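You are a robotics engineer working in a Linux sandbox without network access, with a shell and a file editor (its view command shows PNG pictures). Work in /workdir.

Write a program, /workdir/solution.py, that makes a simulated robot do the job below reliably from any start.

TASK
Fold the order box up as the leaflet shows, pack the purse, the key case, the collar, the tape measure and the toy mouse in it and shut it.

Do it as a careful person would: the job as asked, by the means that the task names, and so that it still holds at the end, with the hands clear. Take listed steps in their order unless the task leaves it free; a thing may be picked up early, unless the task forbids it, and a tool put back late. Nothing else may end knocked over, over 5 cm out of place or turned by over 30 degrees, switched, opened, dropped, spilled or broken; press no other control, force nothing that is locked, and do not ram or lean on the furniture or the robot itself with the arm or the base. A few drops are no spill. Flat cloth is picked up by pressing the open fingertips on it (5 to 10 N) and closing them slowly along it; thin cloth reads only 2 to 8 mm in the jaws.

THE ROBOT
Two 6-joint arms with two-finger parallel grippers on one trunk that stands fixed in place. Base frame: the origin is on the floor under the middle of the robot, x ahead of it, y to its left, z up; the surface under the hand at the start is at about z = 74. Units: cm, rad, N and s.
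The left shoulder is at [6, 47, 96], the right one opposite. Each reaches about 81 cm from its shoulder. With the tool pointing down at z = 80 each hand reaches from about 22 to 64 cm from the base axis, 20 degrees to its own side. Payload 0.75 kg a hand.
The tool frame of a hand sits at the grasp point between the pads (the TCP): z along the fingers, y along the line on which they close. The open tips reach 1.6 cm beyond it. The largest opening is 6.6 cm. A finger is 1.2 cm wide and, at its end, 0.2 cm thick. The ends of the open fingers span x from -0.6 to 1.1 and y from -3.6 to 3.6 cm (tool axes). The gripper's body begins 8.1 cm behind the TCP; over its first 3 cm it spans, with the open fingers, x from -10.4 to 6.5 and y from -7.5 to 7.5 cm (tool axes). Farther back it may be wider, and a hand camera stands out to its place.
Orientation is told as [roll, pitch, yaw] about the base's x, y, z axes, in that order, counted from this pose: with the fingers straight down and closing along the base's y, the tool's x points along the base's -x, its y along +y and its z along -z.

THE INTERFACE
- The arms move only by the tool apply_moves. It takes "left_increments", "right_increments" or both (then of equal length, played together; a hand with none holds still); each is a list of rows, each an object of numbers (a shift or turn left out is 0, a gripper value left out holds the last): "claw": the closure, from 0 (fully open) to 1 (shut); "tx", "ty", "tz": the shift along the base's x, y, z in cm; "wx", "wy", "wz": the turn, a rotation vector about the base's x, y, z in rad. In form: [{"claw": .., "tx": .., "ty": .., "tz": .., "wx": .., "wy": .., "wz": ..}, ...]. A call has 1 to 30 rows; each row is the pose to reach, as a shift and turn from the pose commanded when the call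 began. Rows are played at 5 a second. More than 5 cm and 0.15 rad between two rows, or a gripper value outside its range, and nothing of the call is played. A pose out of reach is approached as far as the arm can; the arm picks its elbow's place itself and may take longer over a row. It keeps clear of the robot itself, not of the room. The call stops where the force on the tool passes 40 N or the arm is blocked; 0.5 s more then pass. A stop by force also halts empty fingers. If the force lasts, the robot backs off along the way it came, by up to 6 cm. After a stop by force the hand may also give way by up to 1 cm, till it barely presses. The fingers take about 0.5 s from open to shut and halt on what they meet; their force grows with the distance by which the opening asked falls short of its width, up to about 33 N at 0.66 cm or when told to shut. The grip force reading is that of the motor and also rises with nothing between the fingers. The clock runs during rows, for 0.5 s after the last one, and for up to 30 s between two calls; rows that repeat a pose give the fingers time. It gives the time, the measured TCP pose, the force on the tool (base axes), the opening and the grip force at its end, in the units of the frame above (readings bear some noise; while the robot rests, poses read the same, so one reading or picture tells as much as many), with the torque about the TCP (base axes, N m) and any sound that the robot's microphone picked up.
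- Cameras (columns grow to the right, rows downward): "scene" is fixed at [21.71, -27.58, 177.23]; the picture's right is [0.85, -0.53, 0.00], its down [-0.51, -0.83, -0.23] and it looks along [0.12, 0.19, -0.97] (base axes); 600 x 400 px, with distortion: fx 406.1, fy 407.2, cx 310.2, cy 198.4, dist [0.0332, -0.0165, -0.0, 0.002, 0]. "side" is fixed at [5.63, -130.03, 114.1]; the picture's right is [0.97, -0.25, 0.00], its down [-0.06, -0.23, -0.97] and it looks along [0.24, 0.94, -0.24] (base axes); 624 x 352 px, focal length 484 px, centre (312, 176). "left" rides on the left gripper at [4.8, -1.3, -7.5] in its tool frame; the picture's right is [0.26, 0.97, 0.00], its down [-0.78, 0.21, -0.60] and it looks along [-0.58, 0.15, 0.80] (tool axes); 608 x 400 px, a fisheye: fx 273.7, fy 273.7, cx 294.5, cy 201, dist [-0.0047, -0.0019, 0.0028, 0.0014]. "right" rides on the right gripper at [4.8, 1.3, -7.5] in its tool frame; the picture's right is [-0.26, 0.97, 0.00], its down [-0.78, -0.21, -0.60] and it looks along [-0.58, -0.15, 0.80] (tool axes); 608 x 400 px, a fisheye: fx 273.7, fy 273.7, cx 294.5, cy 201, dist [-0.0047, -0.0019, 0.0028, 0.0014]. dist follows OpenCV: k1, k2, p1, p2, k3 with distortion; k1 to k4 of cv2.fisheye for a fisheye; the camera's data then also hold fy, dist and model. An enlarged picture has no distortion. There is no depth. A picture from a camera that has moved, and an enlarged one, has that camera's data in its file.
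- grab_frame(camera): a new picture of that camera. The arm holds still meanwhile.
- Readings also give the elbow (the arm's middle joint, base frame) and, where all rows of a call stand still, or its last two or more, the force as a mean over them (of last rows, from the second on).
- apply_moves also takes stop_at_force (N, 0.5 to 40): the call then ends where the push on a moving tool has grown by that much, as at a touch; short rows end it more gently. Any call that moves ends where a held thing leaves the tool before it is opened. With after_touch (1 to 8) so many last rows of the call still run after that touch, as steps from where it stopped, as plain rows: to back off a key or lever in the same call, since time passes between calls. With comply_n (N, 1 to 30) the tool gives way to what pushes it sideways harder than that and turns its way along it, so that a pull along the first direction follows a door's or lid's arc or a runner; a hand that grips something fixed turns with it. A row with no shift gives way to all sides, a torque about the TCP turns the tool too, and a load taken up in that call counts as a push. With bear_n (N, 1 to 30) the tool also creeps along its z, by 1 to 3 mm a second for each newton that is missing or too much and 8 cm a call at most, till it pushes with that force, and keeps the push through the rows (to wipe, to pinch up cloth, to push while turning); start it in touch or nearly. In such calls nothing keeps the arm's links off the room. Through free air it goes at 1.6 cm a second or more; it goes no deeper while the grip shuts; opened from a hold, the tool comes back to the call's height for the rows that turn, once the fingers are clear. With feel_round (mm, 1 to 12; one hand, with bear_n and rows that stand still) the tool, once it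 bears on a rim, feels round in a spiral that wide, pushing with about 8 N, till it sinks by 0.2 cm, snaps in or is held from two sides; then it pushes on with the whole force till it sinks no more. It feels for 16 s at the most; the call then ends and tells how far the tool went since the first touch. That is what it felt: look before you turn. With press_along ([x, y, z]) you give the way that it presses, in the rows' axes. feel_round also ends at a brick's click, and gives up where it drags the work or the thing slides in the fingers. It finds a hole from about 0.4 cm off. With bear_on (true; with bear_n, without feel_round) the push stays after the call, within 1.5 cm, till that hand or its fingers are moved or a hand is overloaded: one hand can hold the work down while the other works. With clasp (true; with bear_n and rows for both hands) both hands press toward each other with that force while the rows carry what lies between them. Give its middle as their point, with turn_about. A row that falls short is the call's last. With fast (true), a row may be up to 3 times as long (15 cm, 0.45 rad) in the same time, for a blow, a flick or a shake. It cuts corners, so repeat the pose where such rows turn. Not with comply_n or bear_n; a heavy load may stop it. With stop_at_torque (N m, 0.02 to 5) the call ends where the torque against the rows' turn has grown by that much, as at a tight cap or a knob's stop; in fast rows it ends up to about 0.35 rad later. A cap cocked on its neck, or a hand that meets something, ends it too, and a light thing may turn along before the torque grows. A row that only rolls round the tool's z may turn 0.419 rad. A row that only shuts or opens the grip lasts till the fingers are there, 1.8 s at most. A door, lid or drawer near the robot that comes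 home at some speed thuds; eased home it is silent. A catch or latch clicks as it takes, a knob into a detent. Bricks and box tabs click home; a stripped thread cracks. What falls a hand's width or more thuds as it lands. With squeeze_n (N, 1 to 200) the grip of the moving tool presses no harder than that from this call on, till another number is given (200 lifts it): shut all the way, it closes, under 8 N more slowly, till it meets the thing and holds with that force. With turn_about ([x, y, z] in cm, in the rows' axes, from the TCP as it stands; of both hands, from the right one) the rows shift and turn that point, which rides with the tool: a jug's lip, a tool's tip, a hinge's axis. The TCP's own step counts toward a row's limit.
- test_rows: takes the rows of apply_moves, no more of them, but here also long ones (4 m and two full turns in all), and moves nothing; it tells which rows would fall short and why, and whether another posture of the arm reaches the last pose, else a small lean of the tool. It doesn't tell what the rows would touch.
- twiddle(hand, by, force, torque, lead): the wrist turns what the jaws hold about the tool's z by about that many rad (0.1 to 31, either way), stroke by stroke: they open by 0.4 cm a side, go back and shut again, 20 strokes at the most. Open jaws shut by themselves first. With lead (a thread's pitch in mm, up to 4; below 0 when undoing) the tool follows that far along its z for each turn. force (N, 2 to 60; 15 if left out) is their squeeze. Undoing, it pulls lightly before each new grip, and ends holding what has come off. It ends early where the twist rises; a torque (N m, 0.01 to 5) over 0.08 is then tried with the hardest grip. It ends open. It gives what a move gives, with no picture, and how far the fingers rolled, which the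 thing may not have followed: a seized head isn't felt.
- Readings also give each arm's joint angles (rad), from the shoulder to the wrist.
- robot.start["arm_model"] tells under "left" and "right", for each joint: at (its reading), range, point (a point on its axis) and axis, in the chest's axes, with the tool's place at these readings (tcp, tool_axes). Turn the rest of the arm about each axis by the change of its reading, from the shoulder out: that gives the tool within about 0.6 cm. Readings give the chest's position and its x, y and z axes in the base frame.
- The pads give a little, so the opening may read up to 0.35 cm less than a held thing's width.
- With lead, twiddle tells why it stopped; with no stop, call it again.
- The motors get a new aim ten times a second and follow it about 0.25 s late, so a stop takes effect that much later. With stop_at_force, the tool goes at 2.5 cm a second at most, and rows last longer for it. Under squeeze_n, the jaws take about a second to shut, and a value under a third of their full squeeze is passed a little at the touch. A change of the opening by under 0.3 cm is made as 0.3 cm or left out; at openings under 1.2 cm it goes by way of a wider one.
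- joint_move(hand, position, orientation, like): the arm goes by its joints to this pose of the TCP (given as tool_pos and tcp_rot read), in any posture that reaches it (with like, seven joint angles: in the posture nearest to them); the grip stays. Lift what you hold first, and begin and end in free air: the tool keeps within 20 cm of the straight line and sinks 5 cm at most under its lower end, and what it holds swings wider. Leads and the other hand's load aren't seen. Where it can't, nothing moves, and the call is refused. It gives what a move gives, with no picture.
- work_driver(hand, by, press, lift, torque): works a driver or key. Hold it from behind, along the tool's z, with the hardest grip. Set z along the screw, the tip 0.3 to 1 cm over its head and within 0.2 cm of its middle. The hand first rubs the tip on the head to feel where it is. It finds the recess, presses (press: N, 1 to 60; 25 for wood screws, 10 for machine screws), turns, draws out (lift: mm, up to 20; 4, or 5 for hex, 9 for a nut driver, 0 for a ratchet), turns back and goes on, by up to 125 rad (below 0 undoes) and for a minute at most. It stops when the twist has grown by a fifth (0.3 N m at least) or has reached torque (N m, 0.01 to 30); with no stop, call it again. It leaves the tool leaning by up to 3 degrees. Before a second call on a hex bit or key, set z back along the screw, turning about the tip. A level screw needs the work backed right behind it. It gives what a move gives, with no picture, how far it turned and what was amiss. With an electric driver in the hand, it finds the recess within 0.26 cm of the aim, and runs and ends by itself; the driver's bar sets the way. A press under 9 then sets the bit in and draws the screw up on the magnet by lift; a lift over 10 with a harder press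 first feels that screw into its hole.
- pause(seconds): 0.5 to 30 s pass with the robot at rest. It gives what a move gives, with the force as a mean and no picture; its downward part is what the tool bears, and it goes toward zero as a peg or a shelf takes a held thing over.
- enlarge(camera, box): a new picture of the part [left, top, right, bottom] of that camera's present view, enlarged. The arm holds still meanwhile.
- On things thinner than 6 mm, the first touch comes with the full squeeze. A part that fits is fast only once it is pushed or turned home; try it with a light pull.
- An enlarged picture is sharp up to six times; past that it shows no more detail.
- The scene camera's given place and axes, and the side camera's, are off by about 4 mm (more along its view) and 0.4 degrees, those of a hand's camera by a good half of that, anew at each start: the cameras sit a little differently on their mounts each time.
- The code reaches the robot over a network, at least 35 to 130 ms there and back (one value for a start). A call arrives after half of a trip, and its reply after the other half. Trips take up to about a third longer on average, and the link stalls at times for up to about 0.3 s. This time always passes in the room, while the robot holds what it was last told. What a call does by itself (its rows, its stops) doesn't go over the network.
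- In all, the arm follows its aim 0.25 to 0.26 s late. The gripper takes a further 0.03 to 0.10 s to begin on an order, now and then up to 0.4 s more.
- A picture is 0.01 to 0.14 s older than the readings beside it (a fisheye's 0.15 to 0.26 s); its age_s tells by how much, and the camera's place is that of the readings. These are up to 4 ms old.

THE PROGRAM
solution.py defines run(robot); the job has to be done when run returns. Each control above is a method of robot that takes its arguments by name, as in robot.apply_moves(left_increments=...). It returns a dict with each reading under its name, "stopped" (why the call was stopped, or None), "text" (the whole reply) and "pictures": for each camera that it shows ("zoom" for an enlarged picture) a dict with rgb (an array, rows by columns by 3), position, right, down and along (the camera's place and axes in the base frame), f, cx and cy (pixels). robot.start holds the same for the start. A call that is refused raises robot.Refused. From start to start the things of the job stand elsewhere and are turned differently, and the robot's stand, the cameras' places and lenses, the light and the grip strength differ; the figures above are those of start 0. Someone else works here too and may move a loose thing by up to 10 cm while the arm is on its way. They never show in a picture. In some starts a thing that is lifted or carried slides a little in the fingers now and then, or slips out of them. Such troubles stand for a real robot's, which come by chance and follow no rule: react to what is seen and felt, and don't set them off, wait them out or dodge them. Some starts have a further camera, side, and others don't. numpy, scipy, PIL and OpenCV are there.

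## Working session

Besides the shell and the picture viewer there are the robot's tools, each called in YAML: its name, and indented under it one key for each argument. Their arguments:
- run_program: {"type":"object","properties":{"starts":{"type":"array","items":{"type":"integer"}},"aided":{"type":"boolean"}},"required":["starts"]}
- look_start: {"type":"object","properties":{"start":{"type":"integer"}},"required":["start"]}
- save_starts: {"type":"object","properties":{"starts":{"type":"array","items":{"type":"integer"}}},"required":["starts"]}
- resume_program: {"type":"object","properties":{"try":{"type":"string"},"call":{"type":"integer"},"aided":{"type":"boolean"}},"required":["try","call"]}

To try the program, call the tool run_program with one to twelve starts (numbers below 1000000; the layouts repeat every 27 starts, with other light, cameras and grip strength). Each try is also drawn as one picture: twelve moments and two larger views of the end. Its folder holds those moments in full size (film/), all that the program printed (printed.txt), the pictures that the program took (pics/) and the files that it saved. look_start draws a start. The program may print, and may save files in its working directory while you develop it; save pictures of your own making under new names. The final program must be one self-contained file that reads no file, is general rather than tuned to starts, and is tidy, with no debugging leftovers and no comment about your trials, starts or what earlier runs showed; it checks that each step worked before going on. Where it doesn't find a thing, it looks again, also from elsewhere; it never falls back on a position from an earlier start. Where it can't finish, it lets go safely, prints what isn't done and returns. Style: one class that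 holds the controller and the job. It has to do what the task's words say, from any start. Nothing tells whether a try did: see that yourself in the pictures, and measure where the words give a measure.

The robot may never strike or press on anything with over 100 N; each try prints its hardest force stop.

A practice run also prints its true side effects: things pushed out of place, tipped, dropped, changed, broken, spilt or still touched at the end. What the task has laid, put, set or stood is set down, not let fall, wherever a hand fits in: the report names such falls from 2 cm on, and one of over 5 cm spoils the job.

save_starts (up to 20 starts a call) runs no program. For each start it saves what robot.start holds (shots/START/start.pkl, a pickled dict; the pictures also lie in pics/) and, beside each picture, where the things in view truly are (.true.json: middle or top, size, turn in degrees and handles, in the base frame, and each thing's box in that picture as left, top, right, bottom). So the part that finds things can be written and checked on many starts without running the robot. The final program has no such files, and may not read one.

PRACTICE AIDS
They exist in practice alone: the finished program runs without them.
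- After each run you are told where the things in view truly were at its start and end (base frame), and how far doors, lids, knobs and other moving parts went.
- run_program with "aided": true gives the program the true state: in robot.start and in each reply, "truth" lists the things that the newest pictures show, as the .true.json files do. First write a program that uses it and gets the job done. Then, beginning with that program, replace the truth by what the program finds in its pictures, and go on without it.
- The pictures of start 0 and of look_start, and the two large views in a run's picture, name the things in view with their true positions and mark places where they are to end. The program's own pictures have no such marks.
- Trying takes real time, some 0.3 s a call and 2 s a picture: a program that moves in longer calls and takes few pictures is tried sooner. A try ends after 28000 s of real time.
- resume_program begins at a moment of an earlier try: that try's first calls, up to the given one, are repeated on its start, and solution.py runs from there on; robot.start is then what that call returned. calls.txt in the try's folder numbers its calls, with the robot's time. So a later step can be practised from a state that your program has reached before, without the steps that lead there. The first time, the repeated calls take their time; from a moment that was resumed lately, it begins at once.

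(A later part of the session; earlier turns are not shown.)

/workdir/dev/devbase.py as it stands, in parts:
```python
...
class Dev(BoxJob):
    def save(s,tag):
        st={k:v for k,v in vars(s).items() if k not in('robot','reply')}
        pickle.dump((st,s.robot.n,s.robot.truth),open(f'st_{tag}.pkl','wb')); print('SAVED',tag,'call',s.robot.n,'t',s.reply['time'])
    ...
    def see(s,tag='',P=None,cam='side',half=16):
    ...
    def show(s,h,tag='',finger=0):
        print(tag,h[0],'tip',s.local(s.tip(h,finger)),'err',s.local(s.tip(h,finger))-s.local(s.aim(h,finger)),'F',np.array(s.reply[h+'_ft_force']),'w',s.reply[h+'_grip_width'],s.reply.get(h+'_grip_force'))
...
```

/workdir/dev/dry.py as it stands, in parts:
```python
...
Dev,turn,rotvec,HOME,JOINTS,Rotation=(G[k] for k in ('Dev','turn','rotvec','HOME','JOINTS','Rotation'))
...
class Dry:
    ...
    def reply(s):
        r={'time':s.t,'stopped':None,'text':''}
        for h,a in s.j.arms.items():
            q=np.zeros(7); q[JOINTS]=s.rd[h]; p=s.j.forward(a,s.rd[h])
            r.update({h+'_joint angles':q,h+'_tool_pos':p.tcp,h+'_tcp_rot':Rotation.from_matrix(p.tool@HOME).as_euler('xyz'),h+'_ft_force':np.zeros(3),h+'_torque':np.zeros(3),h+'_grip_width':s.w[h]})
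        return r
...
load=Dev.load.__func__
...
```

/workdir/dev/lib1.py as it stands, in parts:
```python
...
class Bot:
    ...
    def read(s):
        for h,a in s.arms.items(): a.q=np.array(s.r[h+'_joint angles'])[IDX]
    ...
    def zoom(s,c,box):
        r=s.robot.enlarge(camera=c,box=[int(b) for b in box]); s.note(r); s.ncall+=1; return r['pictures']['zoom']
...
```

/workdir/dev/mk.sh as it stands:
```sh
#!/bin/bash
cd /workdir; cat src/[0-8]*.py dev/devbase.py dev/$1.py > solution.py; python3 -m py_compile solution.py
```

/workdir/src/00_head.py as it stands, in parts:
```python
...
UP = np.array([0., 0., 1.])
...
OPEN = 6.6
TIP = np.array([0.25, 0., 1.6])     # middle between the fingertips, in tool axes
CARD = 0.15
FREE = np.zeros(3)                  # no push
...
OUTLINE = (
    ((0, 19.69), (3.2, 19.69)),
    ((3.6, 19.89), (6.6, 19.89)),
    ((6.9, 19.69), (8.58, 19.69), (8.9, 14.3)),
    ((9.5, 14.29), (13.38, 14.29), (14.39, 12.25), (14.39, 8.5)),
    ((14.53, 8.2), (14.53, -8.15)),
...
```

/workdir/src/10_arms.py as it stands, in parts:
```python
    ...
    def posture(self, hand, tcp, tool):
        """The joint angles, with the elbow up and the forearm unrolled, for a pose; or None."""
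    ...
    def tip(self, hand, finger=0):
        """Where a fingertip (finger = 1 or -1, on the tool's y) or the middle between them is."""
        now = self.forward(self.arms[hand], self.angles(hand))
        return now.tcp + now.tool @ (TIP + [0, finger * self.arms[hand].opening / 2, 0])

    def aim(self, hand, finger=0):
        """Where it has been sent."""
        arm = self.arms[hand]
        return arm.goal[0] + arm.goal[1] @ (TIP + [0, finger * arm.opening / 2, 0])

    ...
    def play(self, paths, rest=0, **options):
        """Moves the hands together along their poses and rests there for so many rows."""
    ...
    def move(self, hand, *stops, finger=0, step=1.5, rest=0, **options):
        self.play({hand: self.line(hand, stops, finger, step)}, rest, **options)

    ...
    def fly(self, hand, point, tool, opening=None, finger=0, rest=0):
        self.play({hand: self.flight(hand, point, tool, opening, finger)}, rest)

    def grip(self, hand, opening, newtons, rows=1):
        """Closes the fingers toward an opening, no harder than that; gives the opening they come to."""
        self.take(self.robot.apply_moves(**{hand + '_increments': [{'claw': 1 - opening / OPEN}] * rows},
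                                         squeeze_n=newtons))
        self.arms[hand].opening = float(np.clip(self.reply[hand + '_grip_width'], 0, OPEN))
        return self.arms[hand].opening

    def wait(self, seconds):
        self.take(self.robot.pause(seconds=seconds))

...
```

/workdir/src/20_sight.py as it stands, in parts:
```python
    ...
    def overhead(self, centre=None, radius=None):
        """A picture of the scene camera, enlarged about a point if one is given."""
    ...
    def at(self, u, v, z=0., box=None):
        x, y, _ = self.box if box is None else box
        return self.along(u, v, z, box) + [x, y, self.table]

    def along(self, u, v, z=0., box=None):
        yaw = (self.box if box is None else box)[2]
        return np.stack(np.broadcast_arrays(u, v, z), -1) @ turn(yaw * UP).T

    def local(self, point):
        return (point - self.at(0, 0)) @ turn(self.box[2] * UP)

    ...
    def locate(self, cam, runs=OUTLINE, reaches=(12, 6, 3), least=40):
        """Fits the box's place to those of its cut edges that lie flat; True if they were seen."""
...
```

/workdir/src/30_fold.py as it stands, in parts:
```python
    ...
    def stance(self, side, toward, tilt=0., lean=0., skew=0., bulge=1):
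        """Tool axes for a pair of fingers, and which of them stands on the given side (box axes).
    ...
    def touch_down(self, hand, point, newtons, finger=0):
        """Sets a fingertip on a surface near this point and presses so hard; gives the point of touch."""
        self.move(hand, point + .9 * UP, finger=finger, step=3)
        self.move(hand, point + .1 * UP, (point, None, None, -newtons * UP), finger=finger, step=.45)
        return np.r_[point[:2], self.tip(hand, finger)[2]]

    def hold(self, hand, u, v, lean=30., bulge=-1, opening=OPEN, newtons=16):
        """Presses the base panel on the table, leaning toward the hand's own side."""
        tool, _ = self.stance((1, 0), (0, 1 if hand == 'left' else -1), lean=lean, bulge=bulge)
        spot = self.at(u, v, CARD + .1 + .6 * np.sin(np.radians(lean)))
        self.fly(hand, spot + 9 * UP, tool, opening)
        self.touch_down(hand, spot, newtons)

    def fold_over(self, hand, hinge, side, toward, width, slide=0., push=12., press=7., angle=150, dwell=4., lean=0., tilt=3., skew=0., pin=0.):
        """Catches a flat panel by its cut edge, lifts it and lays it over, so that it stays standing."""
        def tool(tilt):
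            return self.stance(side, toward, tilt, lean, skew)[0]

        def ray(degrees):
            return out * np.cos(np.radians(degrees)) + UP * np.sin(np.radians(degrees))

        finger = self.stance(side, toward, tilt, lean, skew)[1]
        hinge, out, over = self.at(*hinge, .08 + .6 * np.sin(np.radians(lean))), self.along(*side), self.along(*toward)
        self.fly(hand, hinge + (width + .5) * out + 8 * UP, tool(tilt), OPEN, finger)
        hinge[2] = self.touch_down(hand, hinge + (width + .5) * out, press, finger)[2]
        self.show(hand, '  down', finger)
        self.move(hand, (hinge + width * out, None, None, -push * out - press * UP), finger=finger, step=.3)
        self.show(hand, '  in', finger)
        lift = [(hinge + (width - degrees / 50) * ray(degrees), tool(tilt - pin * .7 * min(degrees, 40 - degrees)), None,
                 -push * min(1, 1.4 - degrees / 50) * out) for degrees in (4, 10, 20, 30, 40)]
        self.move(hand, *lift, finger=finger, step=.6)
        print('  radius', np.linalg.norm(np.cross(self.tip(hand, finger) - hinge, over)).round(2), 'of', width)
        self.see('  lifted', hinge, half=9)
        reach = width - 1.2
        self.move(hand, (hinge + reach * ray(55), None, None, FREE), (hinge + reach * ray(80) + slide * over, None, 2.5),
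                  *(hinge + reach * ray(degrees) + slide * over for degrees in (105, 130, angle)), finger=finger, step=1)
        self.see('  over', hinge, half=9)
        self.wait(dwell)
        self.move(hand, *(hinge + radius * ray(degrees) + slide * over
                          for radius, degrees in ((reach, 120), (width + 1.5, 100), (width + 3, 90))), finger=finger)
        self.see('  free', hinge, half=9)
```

View /workdir/dev/v.png

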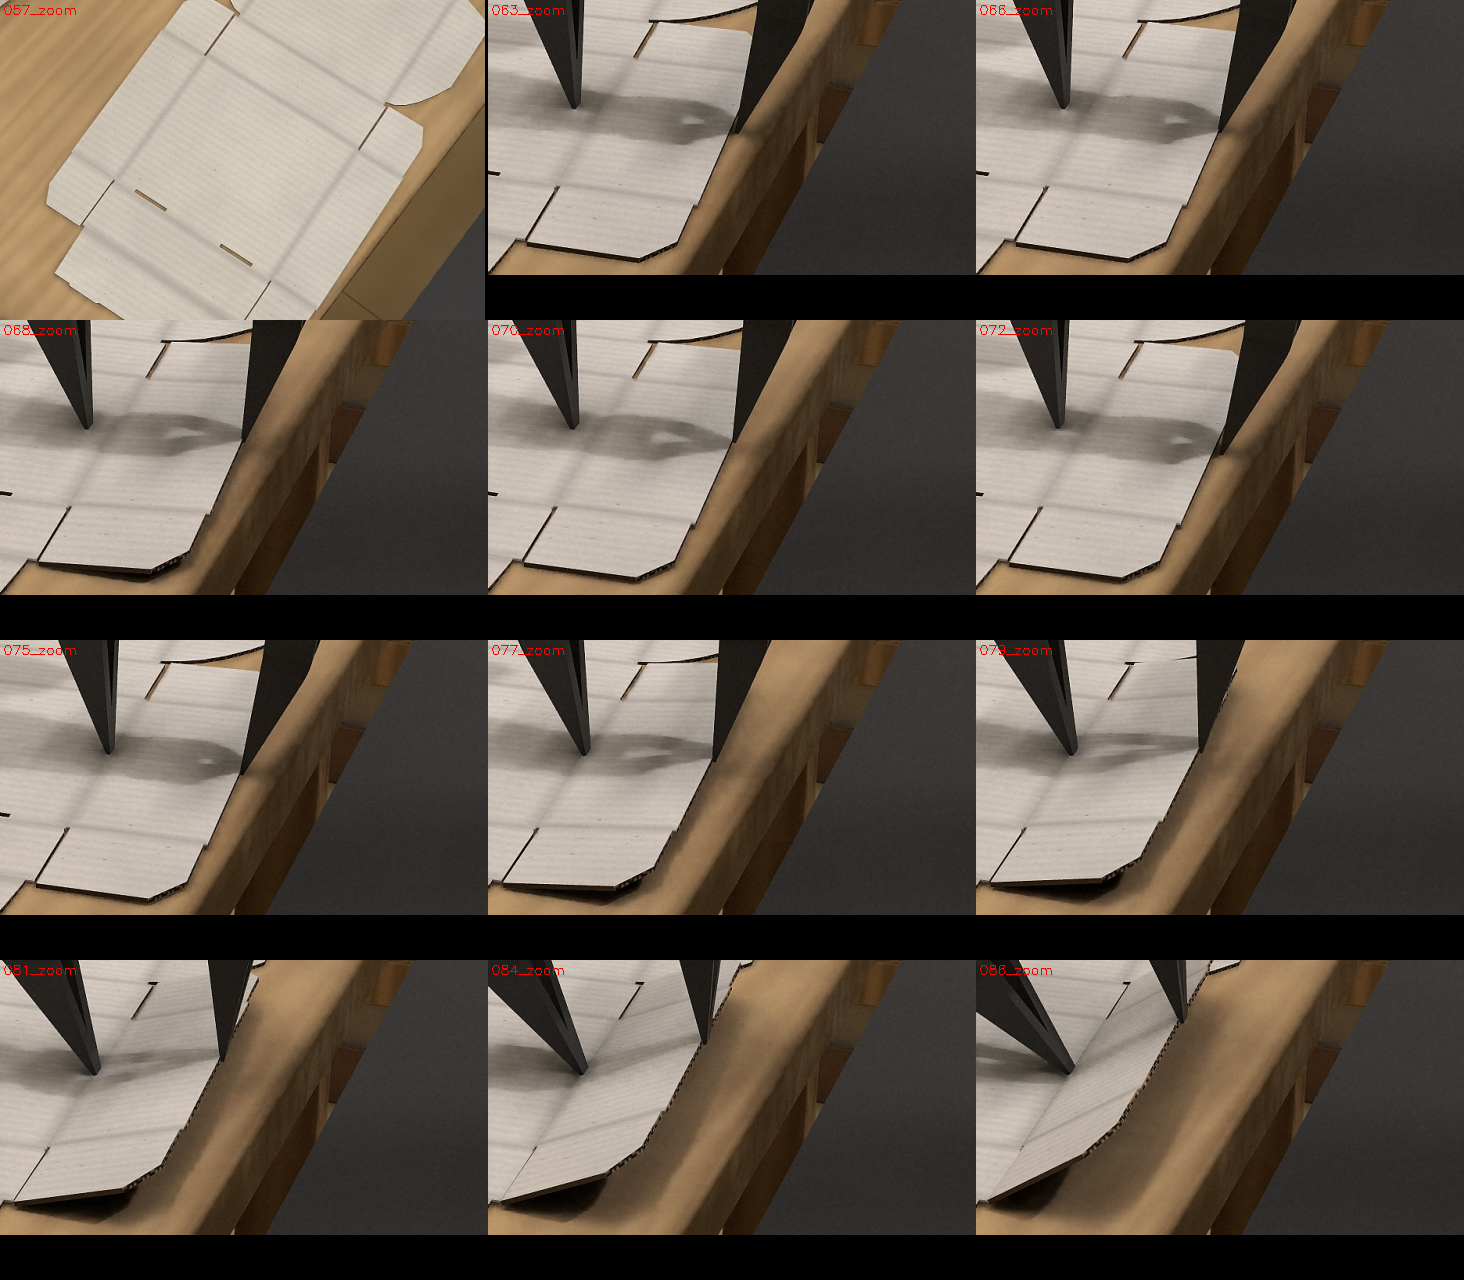

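```bash
cd /workdir; cat > dev/x3.py <<'E'
def pinch(j,h,E,side,toward,width,names,lean=0,press=19,squeeze=6,bias=4,gap=.2,span=1.1,end=-35):
    dry=getattr(j,'dry',0); side=np.array(side,float); out=j.along(*side); a=j.arms[h]; opening=min(OPEN,width+span)
    tool=lambda t:j.stance(side,toward,t,lean)[0]
    T,f=j.stance(side,toward,3,lean); P=j.at(*(E+gap*side),.05+.6*np.sin(np.radians(lean)))
    def log(pic=False):
        if dry: return ''
        w=j.reply[h+'_grip_width']; o=a.opening; a.opening=w; p=j.local(j.tip(h,f)); q=j.local(j.tip(h,-f)); a.opening=o; s=''
        if pic: j.overhead(j.at(*E),10); Tr=j.robot.truth; s=' '.join(f"{Tr['order box '+n]['now']:.1f}" for n in names)
        print(f"   t {j.reply['time']} out {(p[:2]-E)@side:.2f} {p[2]:.2f} in {(q[:2]-E)@side:.2f} {q[2]:.2f} |{s}| {w:.2f} {j.reply[h+'_grip_force']} F {np.array(j.reply[h+'_ft_force'])}")
    print(names[0],lean,press,squeeze)
    j.fly(h,P+6*UP,T,opening,f)
    P[2]=j.touch_down(h,P,12,f)[2]; log()
    I=P-opening*out+CARD*UP
    def pose(t,w,force,shut=None):
        R=tool(t); lever=R@(TIP+[0,(f if t>1.3 else -f)*w/2,0]); point=I+w*out-CARD*UP if t>1.3 else I
        return point-lever,R,shut or w,np.r_[force,np.cross(lever,force)]
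    F=-press*UP-bias*out
    for stroke,last in enumerate((-3,end)):
        w=opening-.3
        ps=[pose(3,opening,-press*UP),pose(2.5,opening,F),pose(2,opening,F)]+[pose(t,w,F,s) for t,s in ((1.6,w),(1.2,w-.3),(.9,w-.6),(.6,width-.3),(.3,width-.3),(0,width-.3),(-1,width-.6),(-2,width-.6),(-3,width-.6))]
        j.play({h:ps},squeeze_n=squeeze); log(True)
        if stroke==0:
            j.play({h:[pose(t,opening,-press*.6*UP) for t in (-3,-3,-3,-1,1,3)]}); log(True)
        else:
            j.play({h:[pose(t,w,F,width-.6) for t in (-4.5,-6,-8,-10,-12)]}); log(True)
            j.play({h:[pose(t,w,F,width-.6) for t in np.arange(-15,end-1,-4)]}); log(True)
    a.opening=width-.6
    j.move(h,(j.aim(h)+1*UP,None,None,FREE),(j.aim(h)+1.5*UP+out,None,OPEN),j.aim(h)+2*out+8*UP,squeeze_n=200); log(True)
    if not dry: b=j.box.copy(); j.locate(j.overhead(j.at(0,-7),30)); print('      moved',(j.box-b)*[1,1,57])
def run(robot):
    j=Dev.load(robot,'023_start4','s'); h='right'
    pinch(j,h,(14.53,-5),(1,0),(0,-1),5.43,['left side'])
    pinch(j,h,(13.45,-23),(1,0),(0,-1),4.65,['left lid wing'])
    pinch(j,h,(0,-34.7),(0,-1),(1,0),4.6,['lid flap'])
    pinch(j,h,(-13.45,-23),(-1,0),(0,-1),4.65,['right lid wing'])
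    pinch(j,h,(-14.53,-1),(-1,0),(0,-1),5.43,['right side'])
E
dev/mk.sh x3; python3 dev/dry.py | grep "!!\|dry\|Error"
```

```text
Traceback (most recent call last):
  File "/workdir/dev/dry.py", line 58, in <module>
    r=Dry(); G['run'](r); print('dry end t=',r.t)
             ~~~~~~~~^^^
  File "/workdir/solution.py", line 680, in run
    pinch(j,h,(14.53,-5),(1,0),(0,-1),5.43,['left side'])
    ~~~~~^^^^^^^^^^^^^^^^^^^^^^^^^^^^^^^^^^^^^^^^^^^^^^^^
  File "/workdir/solution.py", line 674, in pinch
    j.play({h:[pose(t,w,F,width-.6) for t in np.arange(-15,end-1,-4)]}); log(True)
    ~~~~~~^^^^^^^^^^^^^^^^^^^^^^^^^^^^^^^^^^^^^^^^^^^^^^^^^^^^^^^^^^^^^
  File "/workdir/solution.py", line 258, in play
    plans = {hand: self.commands(hand, poses) for hand, poses in paths.items()}
                   ~~~~~~~~~~~~~^^^^^^^^^^^^^
  File "/workdir/solution.py", line 244, in commands
    raise Trouble(f'the {hand} hand does not reach {tcp.round(1)}')
<run_path>.Trouble: the right hand does not reach [ 50.2 -14.8  75.6]
```

resume_program:
  try: "023_start4"
  call: 42
  aided: true

```text
start 4: the program crashed; ended at 98 s after 11 calls; force stops 0; side effects: order box is still touched; picture: runs/041_start4/film.png
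truly, at the start (base frame, cm): order box middle [42.6, -7.2, 74.1], turned 177.0 degrees; purse middle [69.6, 16.9, 74.9], turned -94.0 degrees; order box inside top [42.6, -7.3, 74.2], turned 177.0 degrees; key case middle [57.1, 29.5, 74.9], turned 137.0 degrees; collar middle [30.9, 17.4, 74.8], turned 144.0 degrees; tape measure middle [48.4, 18.5, 74.8], turned -140.0 degrees; toy mouse middle [58.8, 14.4, 74.9], turned -17.0 degrees; brass paw type middle [33.8, 30.0, 75.1], turned -90.0 degrees; brass e type middle [41.8, 30.0, 75.1], turned -90.0 degrees; brass h type middle [33.8, 35.5, 75.1], turned -90.0 degrees; brass s type middle [49.8, 30.0, 75.1], turned -90.0 degrees; order box right side middle [30.8, -6.6, 74.1], turned to 0.0 degrees (shut 90.0, open 0.0); thumb nut middle [33.8, 44.0, 74.8], turned -90.0 degrees; order box right front ear middle [31.4, 4.5, 74.1], turned to -0.0 degrees (shut 90.0, open 0.0); order box front wall middle [43.2, 4.0, 74.1], turned to -0.0 degrees (shut 90.0, open 0.0); order box wall top middle [43.3, 6.9, 74.1], turned to -0.0 degrees (shut 90.0, open 0.0)
truly, at the end (base frame, cm): order box middle [39.3, -10.4, 74.1], turned -176.0 degrees; purse middle [69.6, 16.9, 74.9], turned -94.0 degrees; order box inside top [39.3, -10.5, 74.2], turned -176.0 degrees; key case middle [57.1, 29.5, 74.9], turned 137.0 degrees; collar middle [30.9, 17.4, 74.8], turned 144.0 degrees; tape measure middle [48.4, 18.5, 74.8], turned -140.0 degrees; toy mouse middle [58.8, 14.4, 74.9], turned -17.0 degrees; order box left side middle [51.1, -9.6, 74.1], turned to 0.2 degrees (shut 90.0, open 0.0); order box left back ear middle [51.8, -20.7, 74.1], turned to 0.1 degrees (shut 90.0, open 0.0); order box back wall middle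 [40.1, -21.5, 74.1], turned to 0.1 degrees (shut 90.0, open 0.0); order box left front ear middle [50.4, 1.5, 74.1], turned to 0.2 degrees (shut 90.0, open 0.0); order box left lid wing middle [51.7, -32.0, 74.1], turned to 0.3 degrees (shut 90.0, open 0.0); order box front wall middle [38.6, 0.8, 74.1], turned to 0.2 degrees (shut 90.0, open 0.0); order box lid middle [40.8, -32.3, 74.1], turned to -0.1 degrees (shut 90.0, open 0.0); order box wall top middle [38.4, 3.7, 74.1], turned to 0.8 degrees (shut 90.0, open 0.0); order box right side middle [27.6, -11.2, 74.1], turned to 0.1 degrees (shut 90.0, open 0.0)
truly, parts that move: order box right side turns from 90 (shut) to 0 (open) degrees: 0 at the start, 0 to 0.1 on the way, 0.1 at the end; order box right front ear turns from 90 (shut) to 0 (open) degrees: -0 at the start, -0 to -0 on the way, -0 at the end; order box front wall turns from 90 (shut) to 0 (open) degrees: -0 at the start, -0 to 0.2 on the way, 0.2 at the end; order box wall top turns from 90 (shut) to 0 (open) degrees: -0 at the start, -0 to 0.9 on the way, 0.8 at the end; order box lid flap turns from 90 (shut) to 0 (open) degrees: 0.2 at the start, 0.2 to 0.2 on the way, 0.2 at the end; order box right lid wing turns from 90 (shut) to 0 (open) degrees: 0.3 at the start, 0.3 to 0.3 on the way, 0.3 at the end; order box left side turns from 90 (shut) to 0 (open) degrees: 0.1 at the start, 0.1 to 5.4 on the way, 0.2 at the end; order box left back ear turns from 90 (shut) to 0 (open) degrees: -0 at the start, -0 to 0.1 on the way, 0.1 at the end
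left side 0 19 6
   t 87.8 out 0.04 0.09 in -6.43 0.42 || 6.48 0.0 F [-1.5 -1.6 17. ]
   t 90.8 out -0.35 0.61 in -6.42 0.31 |5.4| 6.08 7.6 F [16.9  9.5  7.6]
   t 92.8 out 0.23 0.09 in -6.30 0.44 |0.5| 6.54 0.0 F [-13.5  -9.   12.9]
   t 95.9 out -0.50 0.55 in -6.25 0.30 |4.7| 5.75 4.4 F [15.2  9.6  8.2]
   t 98.0 out -1.27 1.32 in -6.21 0.33 |0.2| 5.04 0.0 F [10.4  7.6  9.3]
Traceback (most recent call last):
  File "solution.py", line 680, in run
    pinch(j,h,(14.53,-5),(1,0),(0,-1),5.43,['left side'])
    ~~~~~^^^^^^^^^^^^^^^^^^^^^^^^^^^^^^^^^^^^^^^^^^^^^^^^
  File "solution.py", line 674, in pinch
    j.play({h:[pose(t,w,F,width-.6) for t in np.arange(-15,end-1,-4)]}); log(True)
    ~~~~~~^^^^^^^^^^^^^^^^^^^^^^^^^^^^^^^^^^^^^^^^^^^^^^^^^^^^^^^^^^^^^
  File "solution.py", line 258, in play
    plans = {hand: self.commands(hand, poses) for hand, poses in paths.items()}
                   ~~~~~~~~~~~~~^^^^^^^^^^^^^
  File "solution.py", line 244, in commands
    raise Trouble(f'the {hand} hand does not reach {tcp.round(1)}')
<run_path>.Trouble: the right hand does not reach [ 50.2 -14.8  77.3]
```

```bash
cd /workdir; cat > dev/x4.py <<'E'
def run(robot):
    j=Dev.load(robot,'023_start4','s'); h='right'; a=j.arms[h]; print(a.limits.T)
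    for bulge in (1,-1):
      for t in (3,-10,-20,-35):
        T,f=j.stance((1,0),(0,-1),t,0,0,bulge); P=j.at(8.3,-5,0); print(bulge,t,j.posture(h,P-T@(TIP+[0,-f*3.2,0]),T))
E
dev/mk.sh x4; python3 dev/dry.py
```

```text
[[-3.05 -1.82  0.03 -3.05 -1.83 -3.05]
 [ 3.05  1.22  3.11  3.05  2.2   3.05]]
1 3 [0.6  1.05 0.88 0.03 1.26 2.1 ]
1 -10 [ 0.65  0.88  1.21 -0.12  0.91  2.22]
1 -20 [ 0.69  0.79  1.41 -0.32  0.68  2.42]
1 -35 None
-1 3 [ 0.61  1.06  0.85  0.03  1.27 -1.04]
-1 -10 [ 0.66  0.88  1.2  -0.12  0.92 -0.91]
-1 -20 [ 0.7   0.8   1.39 -0.32  0.69 -0.72]
-1 -35 [ 0.77  0.73  1.62 -0.92  0.48 -0.1 ]
dry end t= 0
```

```bash
cd /workdir; cat > dev/x3.py <<'E'
def pinch(j,h,E,side,toward,width,names,bulge=1,lean=0,press=18,squeeze=8,bias=3,gap=.2,span=1.1,end=-30,t0=2.):
    dry=getattr(j,'dry',0); side=np.array(side,float); out=j.along(*side); a=j.arms[h]; opening=min(OPEN,width+span)
    tool=lambda t:j.stance(side,toward,t,lean,0,bulge)[0]
    T,f=j.stance(side,toward,t0,lean,0,bulge); P=j.at(*(E+(gap-opening/2)*side),.12+.6*np.sin(np.radians(lean)))
    def log(pic=False):
        if dry: return ''
        w=j.reply[h+'_grip_width']; o=a.opening; a.opening=w; p=j.local(j.tip(h,f)); q=j.local(j.tip(h,-f)); a.opening=o; s=''
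        if pic: j.overhead(j.at(*E),10); Tr=j.robot.truth; s=' '.join(f"{Tr['order box '+n]['now']:.1f} edge {width*np.sin(np.radians(Tr['order box '+n]['now'])):.2f}" for n in names)
        print(f"   t {j.reply['time']} out {(p[:2]-E)@side:.2f} {p[2]:.2f} in {(q[:2]-E)@side:.2f} {q[2]:.2f} |{s}| {w:.2f} {j.reply[h+'_grip_force']} F {np.array(j.reply[h+'_ft_force'])}")
    print(names[0],lean,press,squeeze)
    j.fly(h,P+6*UP,T,opening)
    j.touch_down(h,P,press); log()
    F=-press*UP-bias*out
    def roll(*ts,force=F):
        j.move(h,*[(I,tool(t),None,force) for t in ts],finger=-f,step=9)
    for stroke in (0,1):
        j.grip(h,width-.1,squeeze); log()
        if dry: a.opening=width+.5
        I=j.tip(h,-f); I[2]=j.table+.2
        if stroke==0:
            roll(1.2,.4,-.3,-1); log(True)
            j.grip(h,min(OPEN,a.opening+.6),squeeze)
            j.move(h,(P+.3*UP,None,opening,FREE),(P+.3*UP,T)); j.move(h,(P,T,None,-press*UP)); log(True)
        else:
            roll(1.2,.4); j.grip(h,width-.9,squeeze); log(True)
            roll(-1,-2.5,-4,-6,-8,-10,-12); log(True)
            roll(*np.arange(-15,end-1,-3)); log(True)
    j.move(h,(j.aim(h)+.5*UP,None,None,FREE),(j.aim(h)+1*UP+.7*out,None,OPEN),j.aim(h)+2*out+8*UP,squeeze_n=200); log(True)
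    if not dry: b=j.box.copy(); j.locate(j.overhead(j.at(0,-7),30)); print('      moved',(j.box-b)*[1,1,57])
def run(robot):
    j=Dev.load(robot,'023_start4','s'); h='right'
    pinch(j,h,(14.53,-5),(1,0),(0,-1),5.43,['left side'],-1)
    pinch(j,h,(13.45,-23),(1,0),(0,-1),4.65,['left lid wing'],-1)
    pinch(j,h,(0,-34.7),(0,-1),(1,0),4.6,['lid flap'])
    pinch(j,h,(-13.45,-23),(-1,0),(0,-1),4.65,['right lid wing'],-1)
    pinch(j,h,(-14.53,-1),(-1,0),(0,-1),5.43,['right side'],-1)
E
dev/mk.sh x3; python3 dev/dry.py 2>&1| grep "!!\|dry\|Error\|Trouble"
```

```text
dry end t= 110.39999999999992
```

resume_program:
  try: "023_start4"
  call: 42
  aided: true

```text
start 4: the program ran to its end; ended at 265 s after 105 calls; force stops 0; side effects: none; picture: runs/042_start4/film.png
truly, at the start (base frame, cm): order box middle [42.6, -7.2, 74.1], turned 177.0 degrees; purse middle [69.6, 16.9, 74.9], turned -94.0 degrees; order box inside top [42.6, -7.3, 74.2], turned 177.0 degrees; key case middle [57.1, 29.5, 74.9], turned 137.0 degrees; collar middle [30.9, 17.4, 74.8], turned 144.0 degrees; tape measure middle [48.4, 18.5, 74.8], turned -140.0 degrees; toy mouse middle [58.8, 14.4, 74.9], turned -17.0 degrees; brass paw type middle [33.8, 30.0, 75.1], turned -90.0 degrees; brass e type middle [41.8, 30.0, 75.1], turned -90.0 degrees; brass h type middle [33.8, 35.5, 75.1], turned -90.0 degrees; brass s type middle [49.8, 30.0, 75.1], turned -90.0 degrees; order box right side middle [30.8, -6.6, 74.1], turned to 0.0 degrees (shut 90.0, open 0.0); thumb nut middle [33.8, 44.0, 74.8], turned -90.0 degrees; order box right front ear middle [31.4, 4.5, 74.1], turned to -0.0 degrees (shut 90.0, open 0.0); order box front wall middle [43.2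, 4.0, 74.1], turned to -0.0 degrees (shut 90.0, open 0.0); order box wall top middle [43.3, 6.9, 74.1], turned to -0.0 degrees (shut 90.0, open 0.0)
truly, at the end (base frame, cm): order box middle [39.5, -9.9, 74.1], turned -176.0 degrees; purse middle [69.6, 16.9, 74.9], turned -94.0 degrees; order box inside top [39.5, -10.0, 74.2], turned -176.0 degrees; key case middle [57.1, 29.5, 74.9], turned 137.0 degrees; collar middle [30.9, 17.4, 74.8], turned 144.0 degrees; tape measure middle [48.4, 18.5, 74.8], turned -140.0 degrees; toy mouse middle [58.8, 14.4, 74.9], turned -17.0 degrees; order box right side middle [27.7, -10.7, 74.1], turned to 0.1 degrees (shut 90.0, open 0.0); order box right back ear middle [28.5, -21.8, 74.1], turned to 0.2 degrees (shut 90.0, open 0.0); order box right front ear middle [27.0, 0.4, 74.1], turned to 0.3 degrees (shut 90.0, open 0.0); order box back wall middle [40.2, -21.0, 74.1], turned to 0.0 degrees (shut 90.0, open 0.0); order box front wall middle [38.7, 1.3, 74.1], turned to 0.1 degrees (shut 90.0, open 0.0); order box wall top middle [38.5, 4.2, 74.1], turned to 0.5 degrees (shut 90.0, open 0.0); order box right lid wing middle [30.2, -32.9, 74.5], turned to 10.6 degrees (shut 90.0, open 0.0); order box inner wall middle [38.3, 7.1, 74.1], turned to -0.0 degrees (shut 90.0, open 0.0); order box lid middle [41.0, -31.8, 74.1], turned to -0.0 degrees (shut 90.0, open 0.0)
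truly, parts that move: order box right side turns from 90 (shut) to 0 (open) degrees: 0 at the start, 0 to 14 on the way, 0.1 at the end; order box right front ear turns from 90 (shut) to 0 (open) degrees: -0 at the start, -0 to 0.3 on the way, 0.3 at the end; order box front wall turns from 90 (shut) to 0 (open) degrees: -0 at the start, -0 to 0.3 on the way, 0.1 at the end; order box wall top turns from 90 (shut) to 0 (open) degrees: -0 at the start, -0 to 0.9 on the way, 0.5 at the end; order box lid flap turns from 90 (shut) to 0 (open) degrees: 0.2 at the start, 0.2 to 3.5 on the way, 0.3 at the end; order box right lid wing turns from 90 (shut) to 0 (open) degrees: 0.3 at the start, 0.3 to 36.6 on the way, 10.6 at the end; order box left side turns from 90 (shut) to 0 (open) degrees: 0.1 at the start, -0 to 16.1 on the way, 11 at the end; order box left back ear turns from 90 (shut) to 0 (open) degrees: -0 at the start, -0 to 0.1 on the way, 0 at the end
]
   t 152.3 out -1.68 2.30 in -5.09 0.35 |11.5 edge 0.93| 3.93 0.1 F [2.6 2.8 1.1]
   t 154.9 out 1.91 11.00 in -3.81 7.71 |11.5 edge 0.93| 6.59 0.1 F [ 0.1  0.3 -7.9]
      moved [-0.04 -0.06 -0.36]
lid flap 0 18 8
   t 161.9 out 0.31 0.07 in -5.36 0.27 || 5.68 0.0 F [ 0.4  1.1 24.5]
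   t 167.4 out 0.27 0.09 in -4.66 0.26 || 4.94 5.1 F [-1.6 -3.7 25.2]
   t 168.8 out 0.16 0.33 in -4.75 0.25 |3.5 edge 0.28| 4.91 4.9 F [ 2.2 -3.1  6. ]
   t 172.9 out 0.39 0.04 in -5.41 0.23 |1.0 edge 0.08| 5.80 0.1 F [-1.4  0.5 23.8]
   t 178.5 out 0.36 0.05 in -4.88 0.22 || 5.25 5.2 F [-0.8 -2.4 25.4]
   t 185.3 out 0.30 0.19 in -4.94 0.22 |2.7 edge 0.22| 5.24 4.8 F [ 5.2 -1.1  5.8]
   t 187.5 out -0.94 1.02 in -4.65 0.25 |0.3 edge 0.02| 3.78 0.1 F [-8.6 -1.8 15.9]
   t 189.3 out -1.41 2.08 in -4.63 0.26 |0.3 edge 0.02| 3.70 0.2 F [-9.4 -3.9 17.1]
   t 192.1 out 2.23 11.01 in -3.48 7.73 |0.3 edge 0.02| 6.59 0.1 F [ 0.4 -0.7 -8. ]
      moved [0.01 0.21 0.26]
right lid wing 0 18 8
   t 199.3 out 0.24 0.08 in -5.42 0.28 || 5.67 0.1 F [ 1.3 -0.5 24.1]
   t 204.9 out 0.26 0.06 in -5.12 0.24 || 5.38 5.4 F [-3.  -0.6 26.3]
   t 206.5 out 0.09 0.34 in -5.15 0.27 |3.3 edge 0.27| 5.24 8.6 F [-11.9  -6.9  20.2]
   t 211.3 out 0.45 0.06 in -5.29 0.24 |1.4 edge 0.11| 5.75 3.5 F [-1.9 -1.1 30.4]
   t 216.9 out 0.45 0.07 in -5.19 0.24 || 5.64 5.6 F [-4.1 -3.4 31.1]
   t 224.1 out 0.11 0.20 in -5.07 0.21 |2.6 edge 0.21| 5.18 9.2 F [-8.9 -4.  20. ]
   t 226.2 out -0.02 1.26 in -5.03 0.21 |16.0 edge 1.28| 5.12 7.4 F [-14.9  -5.9  22. ]
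   t 228.5 out -0.80 2.79 in -5.12 0.28 |36.6 edge 2.77| 5.00 8.1 F [-15.6  -6.5  24.9]
   t 231.3 out 1.88 10.92 in -3.82 7.62 |10.5 edge 0.85| 6.59 0.1 F [ 8.3  2.2 -6.8]
      moved [0.31 0.18 0.86]
right side 0 18 8
   t 236.9 out 0.28 0.19 in -6.29 0.43 || 6.57 0.0 F [ 2.1  0.5 26.9]
   t 242.3 out 0.24 0.14 in -5.46 0.32 || 5.70 6.8 F [-3.8 -1.3 31.7]
   t 243.8 out 0.17 0.42 in -5.50 0.34 |2.8 edge 0.27| 5.67 5.6 F [ -9.5 -10.2  20.2]
   t 248.0 out 0.11 0.17 in -6.33 0.40 |0.0 edge 0.00| 6.44 0.1 F [ 0.6 -0.6 25.4]
   t 251.9 out 0.06 0.18 in -5.55 0.36 || 5.61 7.6 F [-2.5 -1.8 30.4]
   t 258.4 out -0.04 0.36 in -5.64 0.39 |1.6 edge 0.15| 5.60 6.6 F [-9.2 -8.5 23.2]
   t 260.4 out -0.18 1.43 in -5.64 0.31 |14.0 edge 1.31| 5.57 5.9 F [-11.  -11.9  21.7]
   t 262.3 out -1.72 2.60 in -5.68 0.39 |0.1 edge 0.01| 4.54 0.0 F [-8.4 -8.4 18.3]
   t 265.1 out 1.70 11.02 in -4.01 7.74 |0.1 edge 0.01| 6.58 0.0 F [ 8.2  9.8 -4.2]
      moved [ 0.42  0.29 -0.37]
```

```bash
cd /workdir; head -22 runs/042_start4/printed.txt
```

```text
left side 0 18 8
   t 87.8 out -0.13 0.12 in -6.53 0.37 || 6.40 0.1 F [-12.1  -7.8  22.9]
   t 93.4 out -0.09 0.18 in -5.95 0.36 || 5.87 6.7 F [-0.6 -0.9 22.2]
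   t 95.0 out -0.16 0.45 in -6.00 0.37 |2.9 edge 0.27| 5.84 6.4 F [16.3  9.7  8. ]
   t 98.9 out 0.18 0.16 in -6.20 0.37 |1.2 edge 0.11| 6.38 0.2 F [ 5.   5.4 21.2]
   t 104.5 out -0.06 0.09 in -5.81 0.27 || 5.75 5.9 F [ 2.3  1.6 19.6]
   t 111.2 out -0.18 0.30 in -5.91 0.32 |2.9 edge 0.27| 5.73 6.1 F [12.6  8.4  6.7]
   t 113.8 out -0.30 1.57 in -5.79 0.39 |16.1 edge 1.51| 5.61 7.4 F [14.6  9.9  6.8]
   t 116.1 out -1.76 2.75 in -5.79 0.46 |11.1 edge 1.05| 4.63 0.1 F [6.2 5.4 6.7]
   t 118.7 out 1.53 11.04 in -4.19 7.78 |11.1 edge 1.05| 6.58 0.1 F [ 0.9  0.9 -6.7]
      moved [-0.79 -0.17 -0.26]
left lid wing 0 18 8
   t 124.0 out 0.06 0.02 in -5.57 0.22 || 5.64 0.1 F [ 3.4  1.3 24.3]
   t 129.6 out 0.08 0.03 in -5.42 0.21 || 5.50 5.5 F [ 4.2  2.4 22.4]
   t 131.2 out 0.07 0.37 in -5.42 0.27 |3.5 edge 0.28| 5.49 5.0 F [13.4  2.8  7.4]
   t 135.1 out 0.26 0.05 in -5.47 0.24 |1.1 edge 0.09| 5.74 0.1 F [ 3.   2.  21.7]
   t 140.7 out 0.17 0.06 in -5.31 0.23 || 5.49 6.5 F [ 1.6  0.9 19.9]
   t 147.4 out -0.07 0.20 in -5.35 0.26 |2.5 edge 0.20| 5.28 5.3 F [8.1 1.9 7.3]
   t 150.0 out -0.29 1.35 in -5.40 0.29 |16.7 edge 1.34| 5.22 8.9 F [13.2  4.5  7.6]
   t 152.3 out -1.68 2.30 in -5.09 0.35 |11.5 edge 0.93| 3.93 0.1 F [2.6 2.8 1.1]
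   t 154.9 out 1.91 11.00 in -3.81 7.71 |11.5 edge 0.93| 6.59 0.1 F [ 0.1  0.3 -7.9]
      moved [-0.04 -0.06 -0.36]
```

```bash
cd /workdir; ls pics | head -30; ls runs/003_start25/pics | head -30; python3 - <<'E'
import cv2,glob
for f in sorted(glob.glob('runs/003_start25/pics/*zoom.png'))[:8]: print(f,cv2.imread(f).shape)
E
python3 dev/mont.py 003 2 1.1 0:6
```

```text
000_left.json
000_left.png
000_right.json
000_right.png
000_scene.json
000_scene.png
000_side.json
000_side.png
001_zoom.json
001_zoom.png
003_scene.json
003_scene.png
004_zoom.json
004_zoom.png
005_zoom.json
005_zoom.png
006_zoom.json
006_zoom.png
007_zoom.json
007_zoom.png
008_zoom.json
008_zoom.png
009_zoom.json
009_zoom.png
runs/003_start25/pics/001_zoom.png (396, 600, 3)
runs/003_start25/pics/004_zoom.png (396, 600, 3)
runs/003_start25/pics/005_zoom.png (396, 600, 3)
runs/003_start25/pics/006_zoom.png (396, 600, 3)
runs/003_start25/pics/007_zoom.png (396, 600, 3)
runs/003_start25/pics/008_zoom.png (396, 600, 3)
runs/003_start25/pics/009_zoom.png (352, 624, 3)
/workdir/runs/003_start25 6
```

View /workdir/dev/v.png

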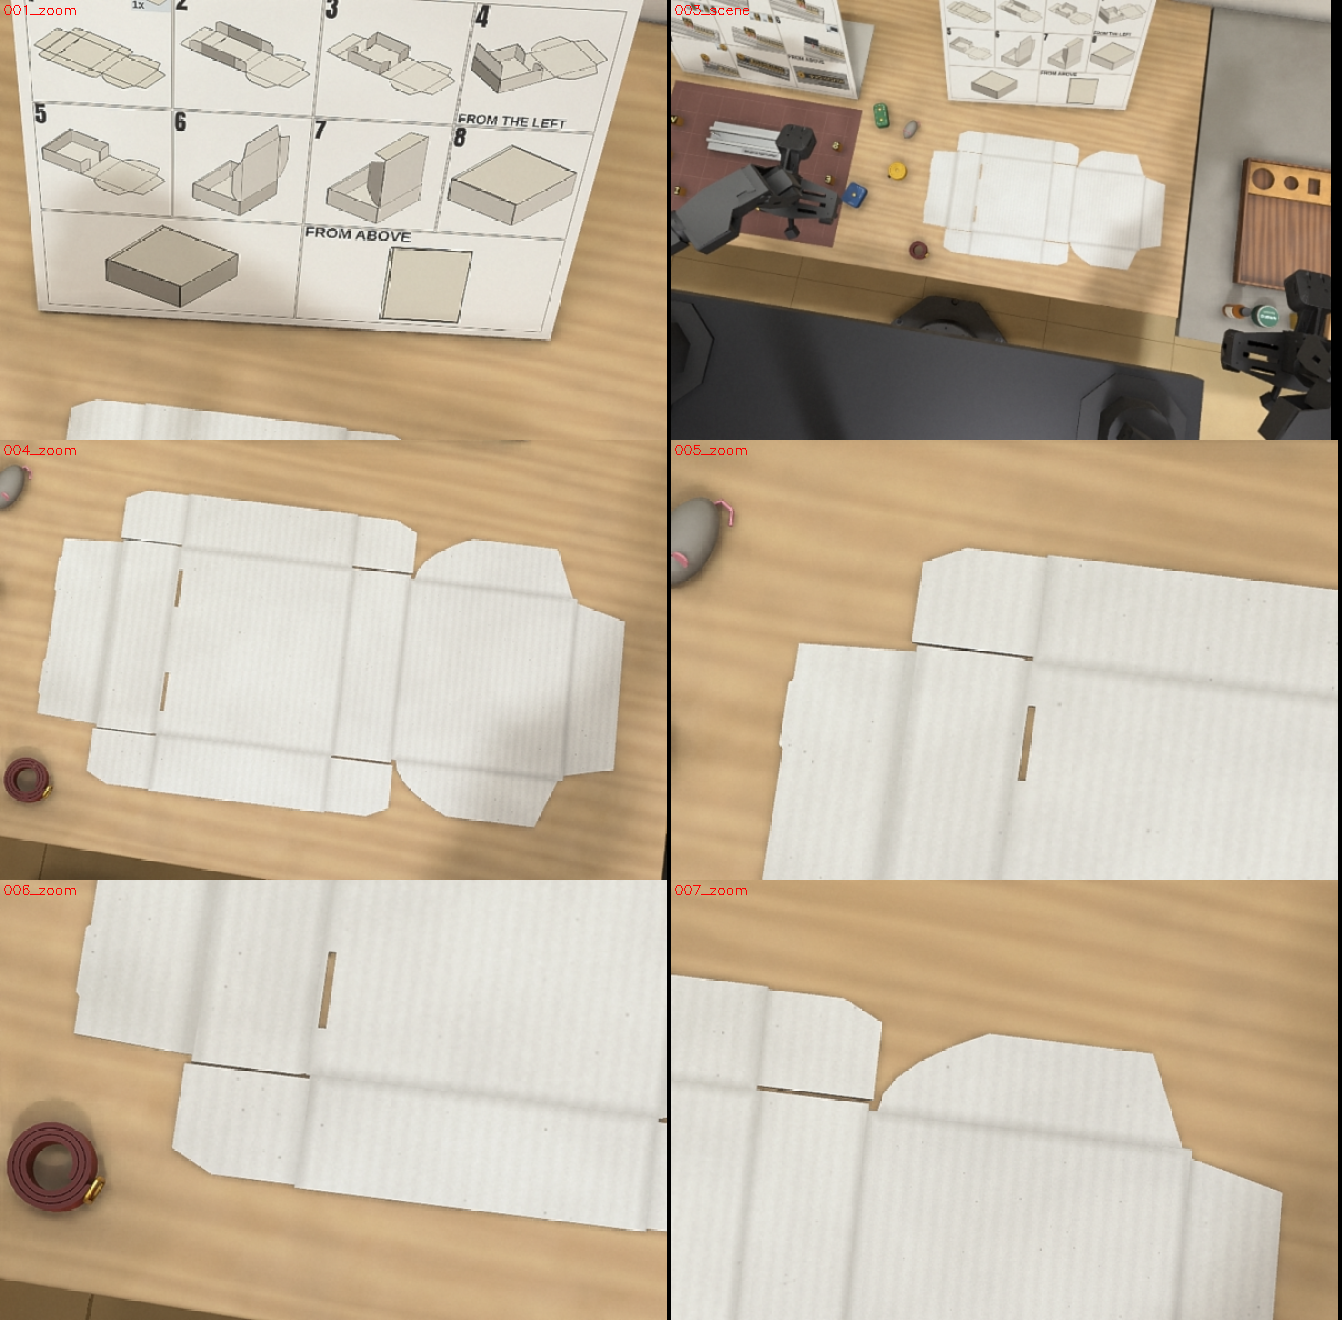

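```bash
cd /workdir; python3 - <<'E'
s=open('src/30_fold.py').read()
i=s.index('    def fold_over(')
s=s[:i]+'''    def crack(self, hand, edge, side, width, toward, bulge=1, roll=45, span=1.1):
        """Starts a flat panel's crease; True if the panel was held to the end.

        One fingertip pins the card behind the crease, the other bites on the cut edge, and the hand rolls
        over the first.  A short first stroke leaves the edge a little off the table for a better bite.
        """
        def rolled(*tilts):
            return [(pivot, self.stance(side, toward, tilt, 0, 0, bulge)[0], None, -3 * out + press) for tilt in tilts]

        arm, out, press, opening = self.arms[hand], self.along(*side), -18 * UP, min(OPEN, width + span)
        tool, outer = self.stance(side, toward, 2.2, 0, 0, bulge)
        spot = self.at(*edge, .12) + (.25 - opening / 2) * out
        self.fly(hand, spot + 7 * UP, tool, opening)
        self.touch_down(hand, spot, 18)
        self.grip(hand, width - .1, 9)
        pivot = np.r_[self.tip(hand, -outer)[:2], self.table + .2]
        self.move(hand, *rolled(1.2, .4, -.3, -.9), finger=-outer, step=9)
        self.show(hand, '  first', outer)
        spot += ((self.tip(hand, outer) - spot) @ out + .3 - opening / 2) * out
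        self.grip(hand, min(OPEN, arm.opening + .6), 200)
        self.move(hand, (spot + .4 * UP, None, opening, FREE), (None, tool), (spot, None, None, press))
        self.grip(hand, width - .1, 11)
        pivot = np.r_[self.tip(hand, -outer)[:2], self.table + .2]
        self.move(hand, *rolled(1.2, .4), finger=-outer, step=9)
        self.grip(hand, width - .9, 12)
        self.show(hand, '  bite', outer)
        self.move(hand, *rolled(-1, -2.5, -4, *np.arange(-6, -roll - 1, -3)), finger=-outer, step=9, rest=5)
        held = self.reply[hand + '_grip_force'] > 2.5
        self.show(hand, '  rolled', outer)
        self.see('  rolled', self.at(*edge))
        self.move(hand, (pivot + .5 * UP, None, None, FREE), (pivot + 1.2 * UP, None, OPEN),
                  pivot + 8 * UP + 2 * out, finger=-outer, squeeze_n=200)
        return held

    def fold_over(self, hand, hinge, side, toward, width, slide=0., angle=150, dwell=4., lean=0., tilt=3., bulge=1):
        """Hooks a started panel by its edge and lays it over, so that it stays standing."""
        def ray(degrees):
            return out * np.cos(np.radians(degrees)) + UP * np.sin(np.radians(degrees))

        tool, finger = self.stance(side, toward, tilt, lean, 0, bulge)
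        hinge, out, over = self.at(*hinge, .1 + .6 * np.sin(np.radians(lean))), self.along(*side), self.along(*toward)
        self.fly(hand, hinge + (width + .8) * out + 8 * UP, tool, OPEN, finger)
        self.move(hand, hinge + (width + .8) * out + 1.5 * UP, finger=finger, step=3)
        reach = width - 1.2
        self.move(hand, hinge + (width + .8) * out + .5 * UP, hinge + (width - .7) * out + .6 * UP,
                  *(hinge + width * ray(degrees) - .8 * out - 1.2 * UP for degrees in (30, 45, 60)),
                  (hinge + reach * ray(80) + slide * over, None, 2.5),
                  *(hinge + reach * ray(degrees) + slide * over for degrees in (105, 130, angle)), finger=finger, step=.9)
        self.see('  over', hinge, half=9)
        self.wait(dwell)
        self.move(hand, *(hinge + radius * ray(degrees) + slide * over
                          for radius, degrees in ((reach, 120), (width + 1.5, 100), (width + 3, 90))), finger=finger)
        self.see('  free', hinge, half=9)

    def fold_ear(self, hand, su, sv, lean=0., toward=-1, bulge=1, gap=.3, dwell=0):
        """Sweeps an ear round its upright crease with the inner finger and squeezes it against its wall."""
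        def orbit(degrees, radius=3.9):
            return corner + radius * (along * np.cos(np.radians(degrees)) - out * np.sin(np.radians(degrees)))

        tool, outer = self.stance((su, 0), (0, toward), 0, lean, 0, bulge)
        out, along = self.along(su, 0), self.along(0, sv)
        corner = self.at(9.1 * su, 8.25 * sv, 3.4) - .8 * np.tan(np.radians(lean)) * self.along(0, toward)
        self.fly(hand, orbit(0) + 2.5 * out + 6 * UP, tool, OPEN, -outer)
        self.move(hand, orbit(0) + 2.5 * out, *(orbit(degrees) for degrees in range(0, 111, 22)), finger=-outer, step=1.2)
        self.see('  swept', corner, half=9)
        self.move(hand, (orbit(135), None, 3.6), (orbit(180, 3.6) - (gap / 2) * out, None, gap), finger=-outer, step=.8,
                  rest=dwell)
        self.see('  squeezed', corner, half=9)
        self.move(hand, (orbit(150) + .5 * UP, None, 3.5), orbit(140) + 5 * UP, finger=-outer)
        self.see('  free', corner, half=9)
'''
open('src/30_fold.py','w').write(s)
E
cat > dev/x2.py <<'E'
def run(robot):
    j=Dev.load(robot,'023_start4','s'); at=j.at; dry=getattr(j,'dry',0)
    def refit(runs=OUTLINE):
        if not dry: b=j.box.copy(); print('refit',j.locate(j.overhead(at(0,-7),30),runs),(j.box-b)*[1,1,57])
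    FLAT=OUTLINE[:3]+OUTLINE[6:]
    for su,v in ((1,-5),(-1,-1)):
        for k in range(3):
            ok=j.crack('right',(14.53*su,v),(su,0),5.43,(0,-1),-1); print('crack',su,ok); refit(FLAT)
            if ok or dry: break
    j.move('right',at(-5,-15,14),step=3)
    j.hold('left',0,5,28,1,opening=4,newtons=18); refit(FLAT); j.save('c')
    print('near'); j.fold_over('right',(-9.1,-2),(-1,0),(0,-1),5.43,slide=4,lean=6,tilt=8); refit(FLAT)
    print('far'); j.fold_over('right',(9.1,-3),(1,0),(0,-1),5.43,slide=2,lean=16); refit(FLAT)
    j.save('w')
    for su in (1,-1):
        print('ear',su); j.fold_ear('right',su,-1,lean=12); refit(FLAT)
    j.save('e')
E
sed -i "s/h+'_grip_width':s.w\[h\]})/h+'_grip_width':s.w[h],h+'_grip_force':5.})/" dev/dry.py
dev/mk.sh x2; python3 dev/dry.py 2>&1| grep "!!\|dry\|Error\|Trouble"
```

```text
  !! t=21 hands 50.1 table 1.7 platform 10.3 elbow 1.26 ['right']
  !! t=24 hands 46.6 table 1.7 platform 10.3 elbow 1.77 ['right']
  !! t=43 hands 45.6 table 2.0 platform 2.9 elbow 1.26 ['right']
  !! t=46 hands 42.4 table 2.0 platform 5.9 elbow 1.26 ['right']
dry end t= 111.40000000000002
```

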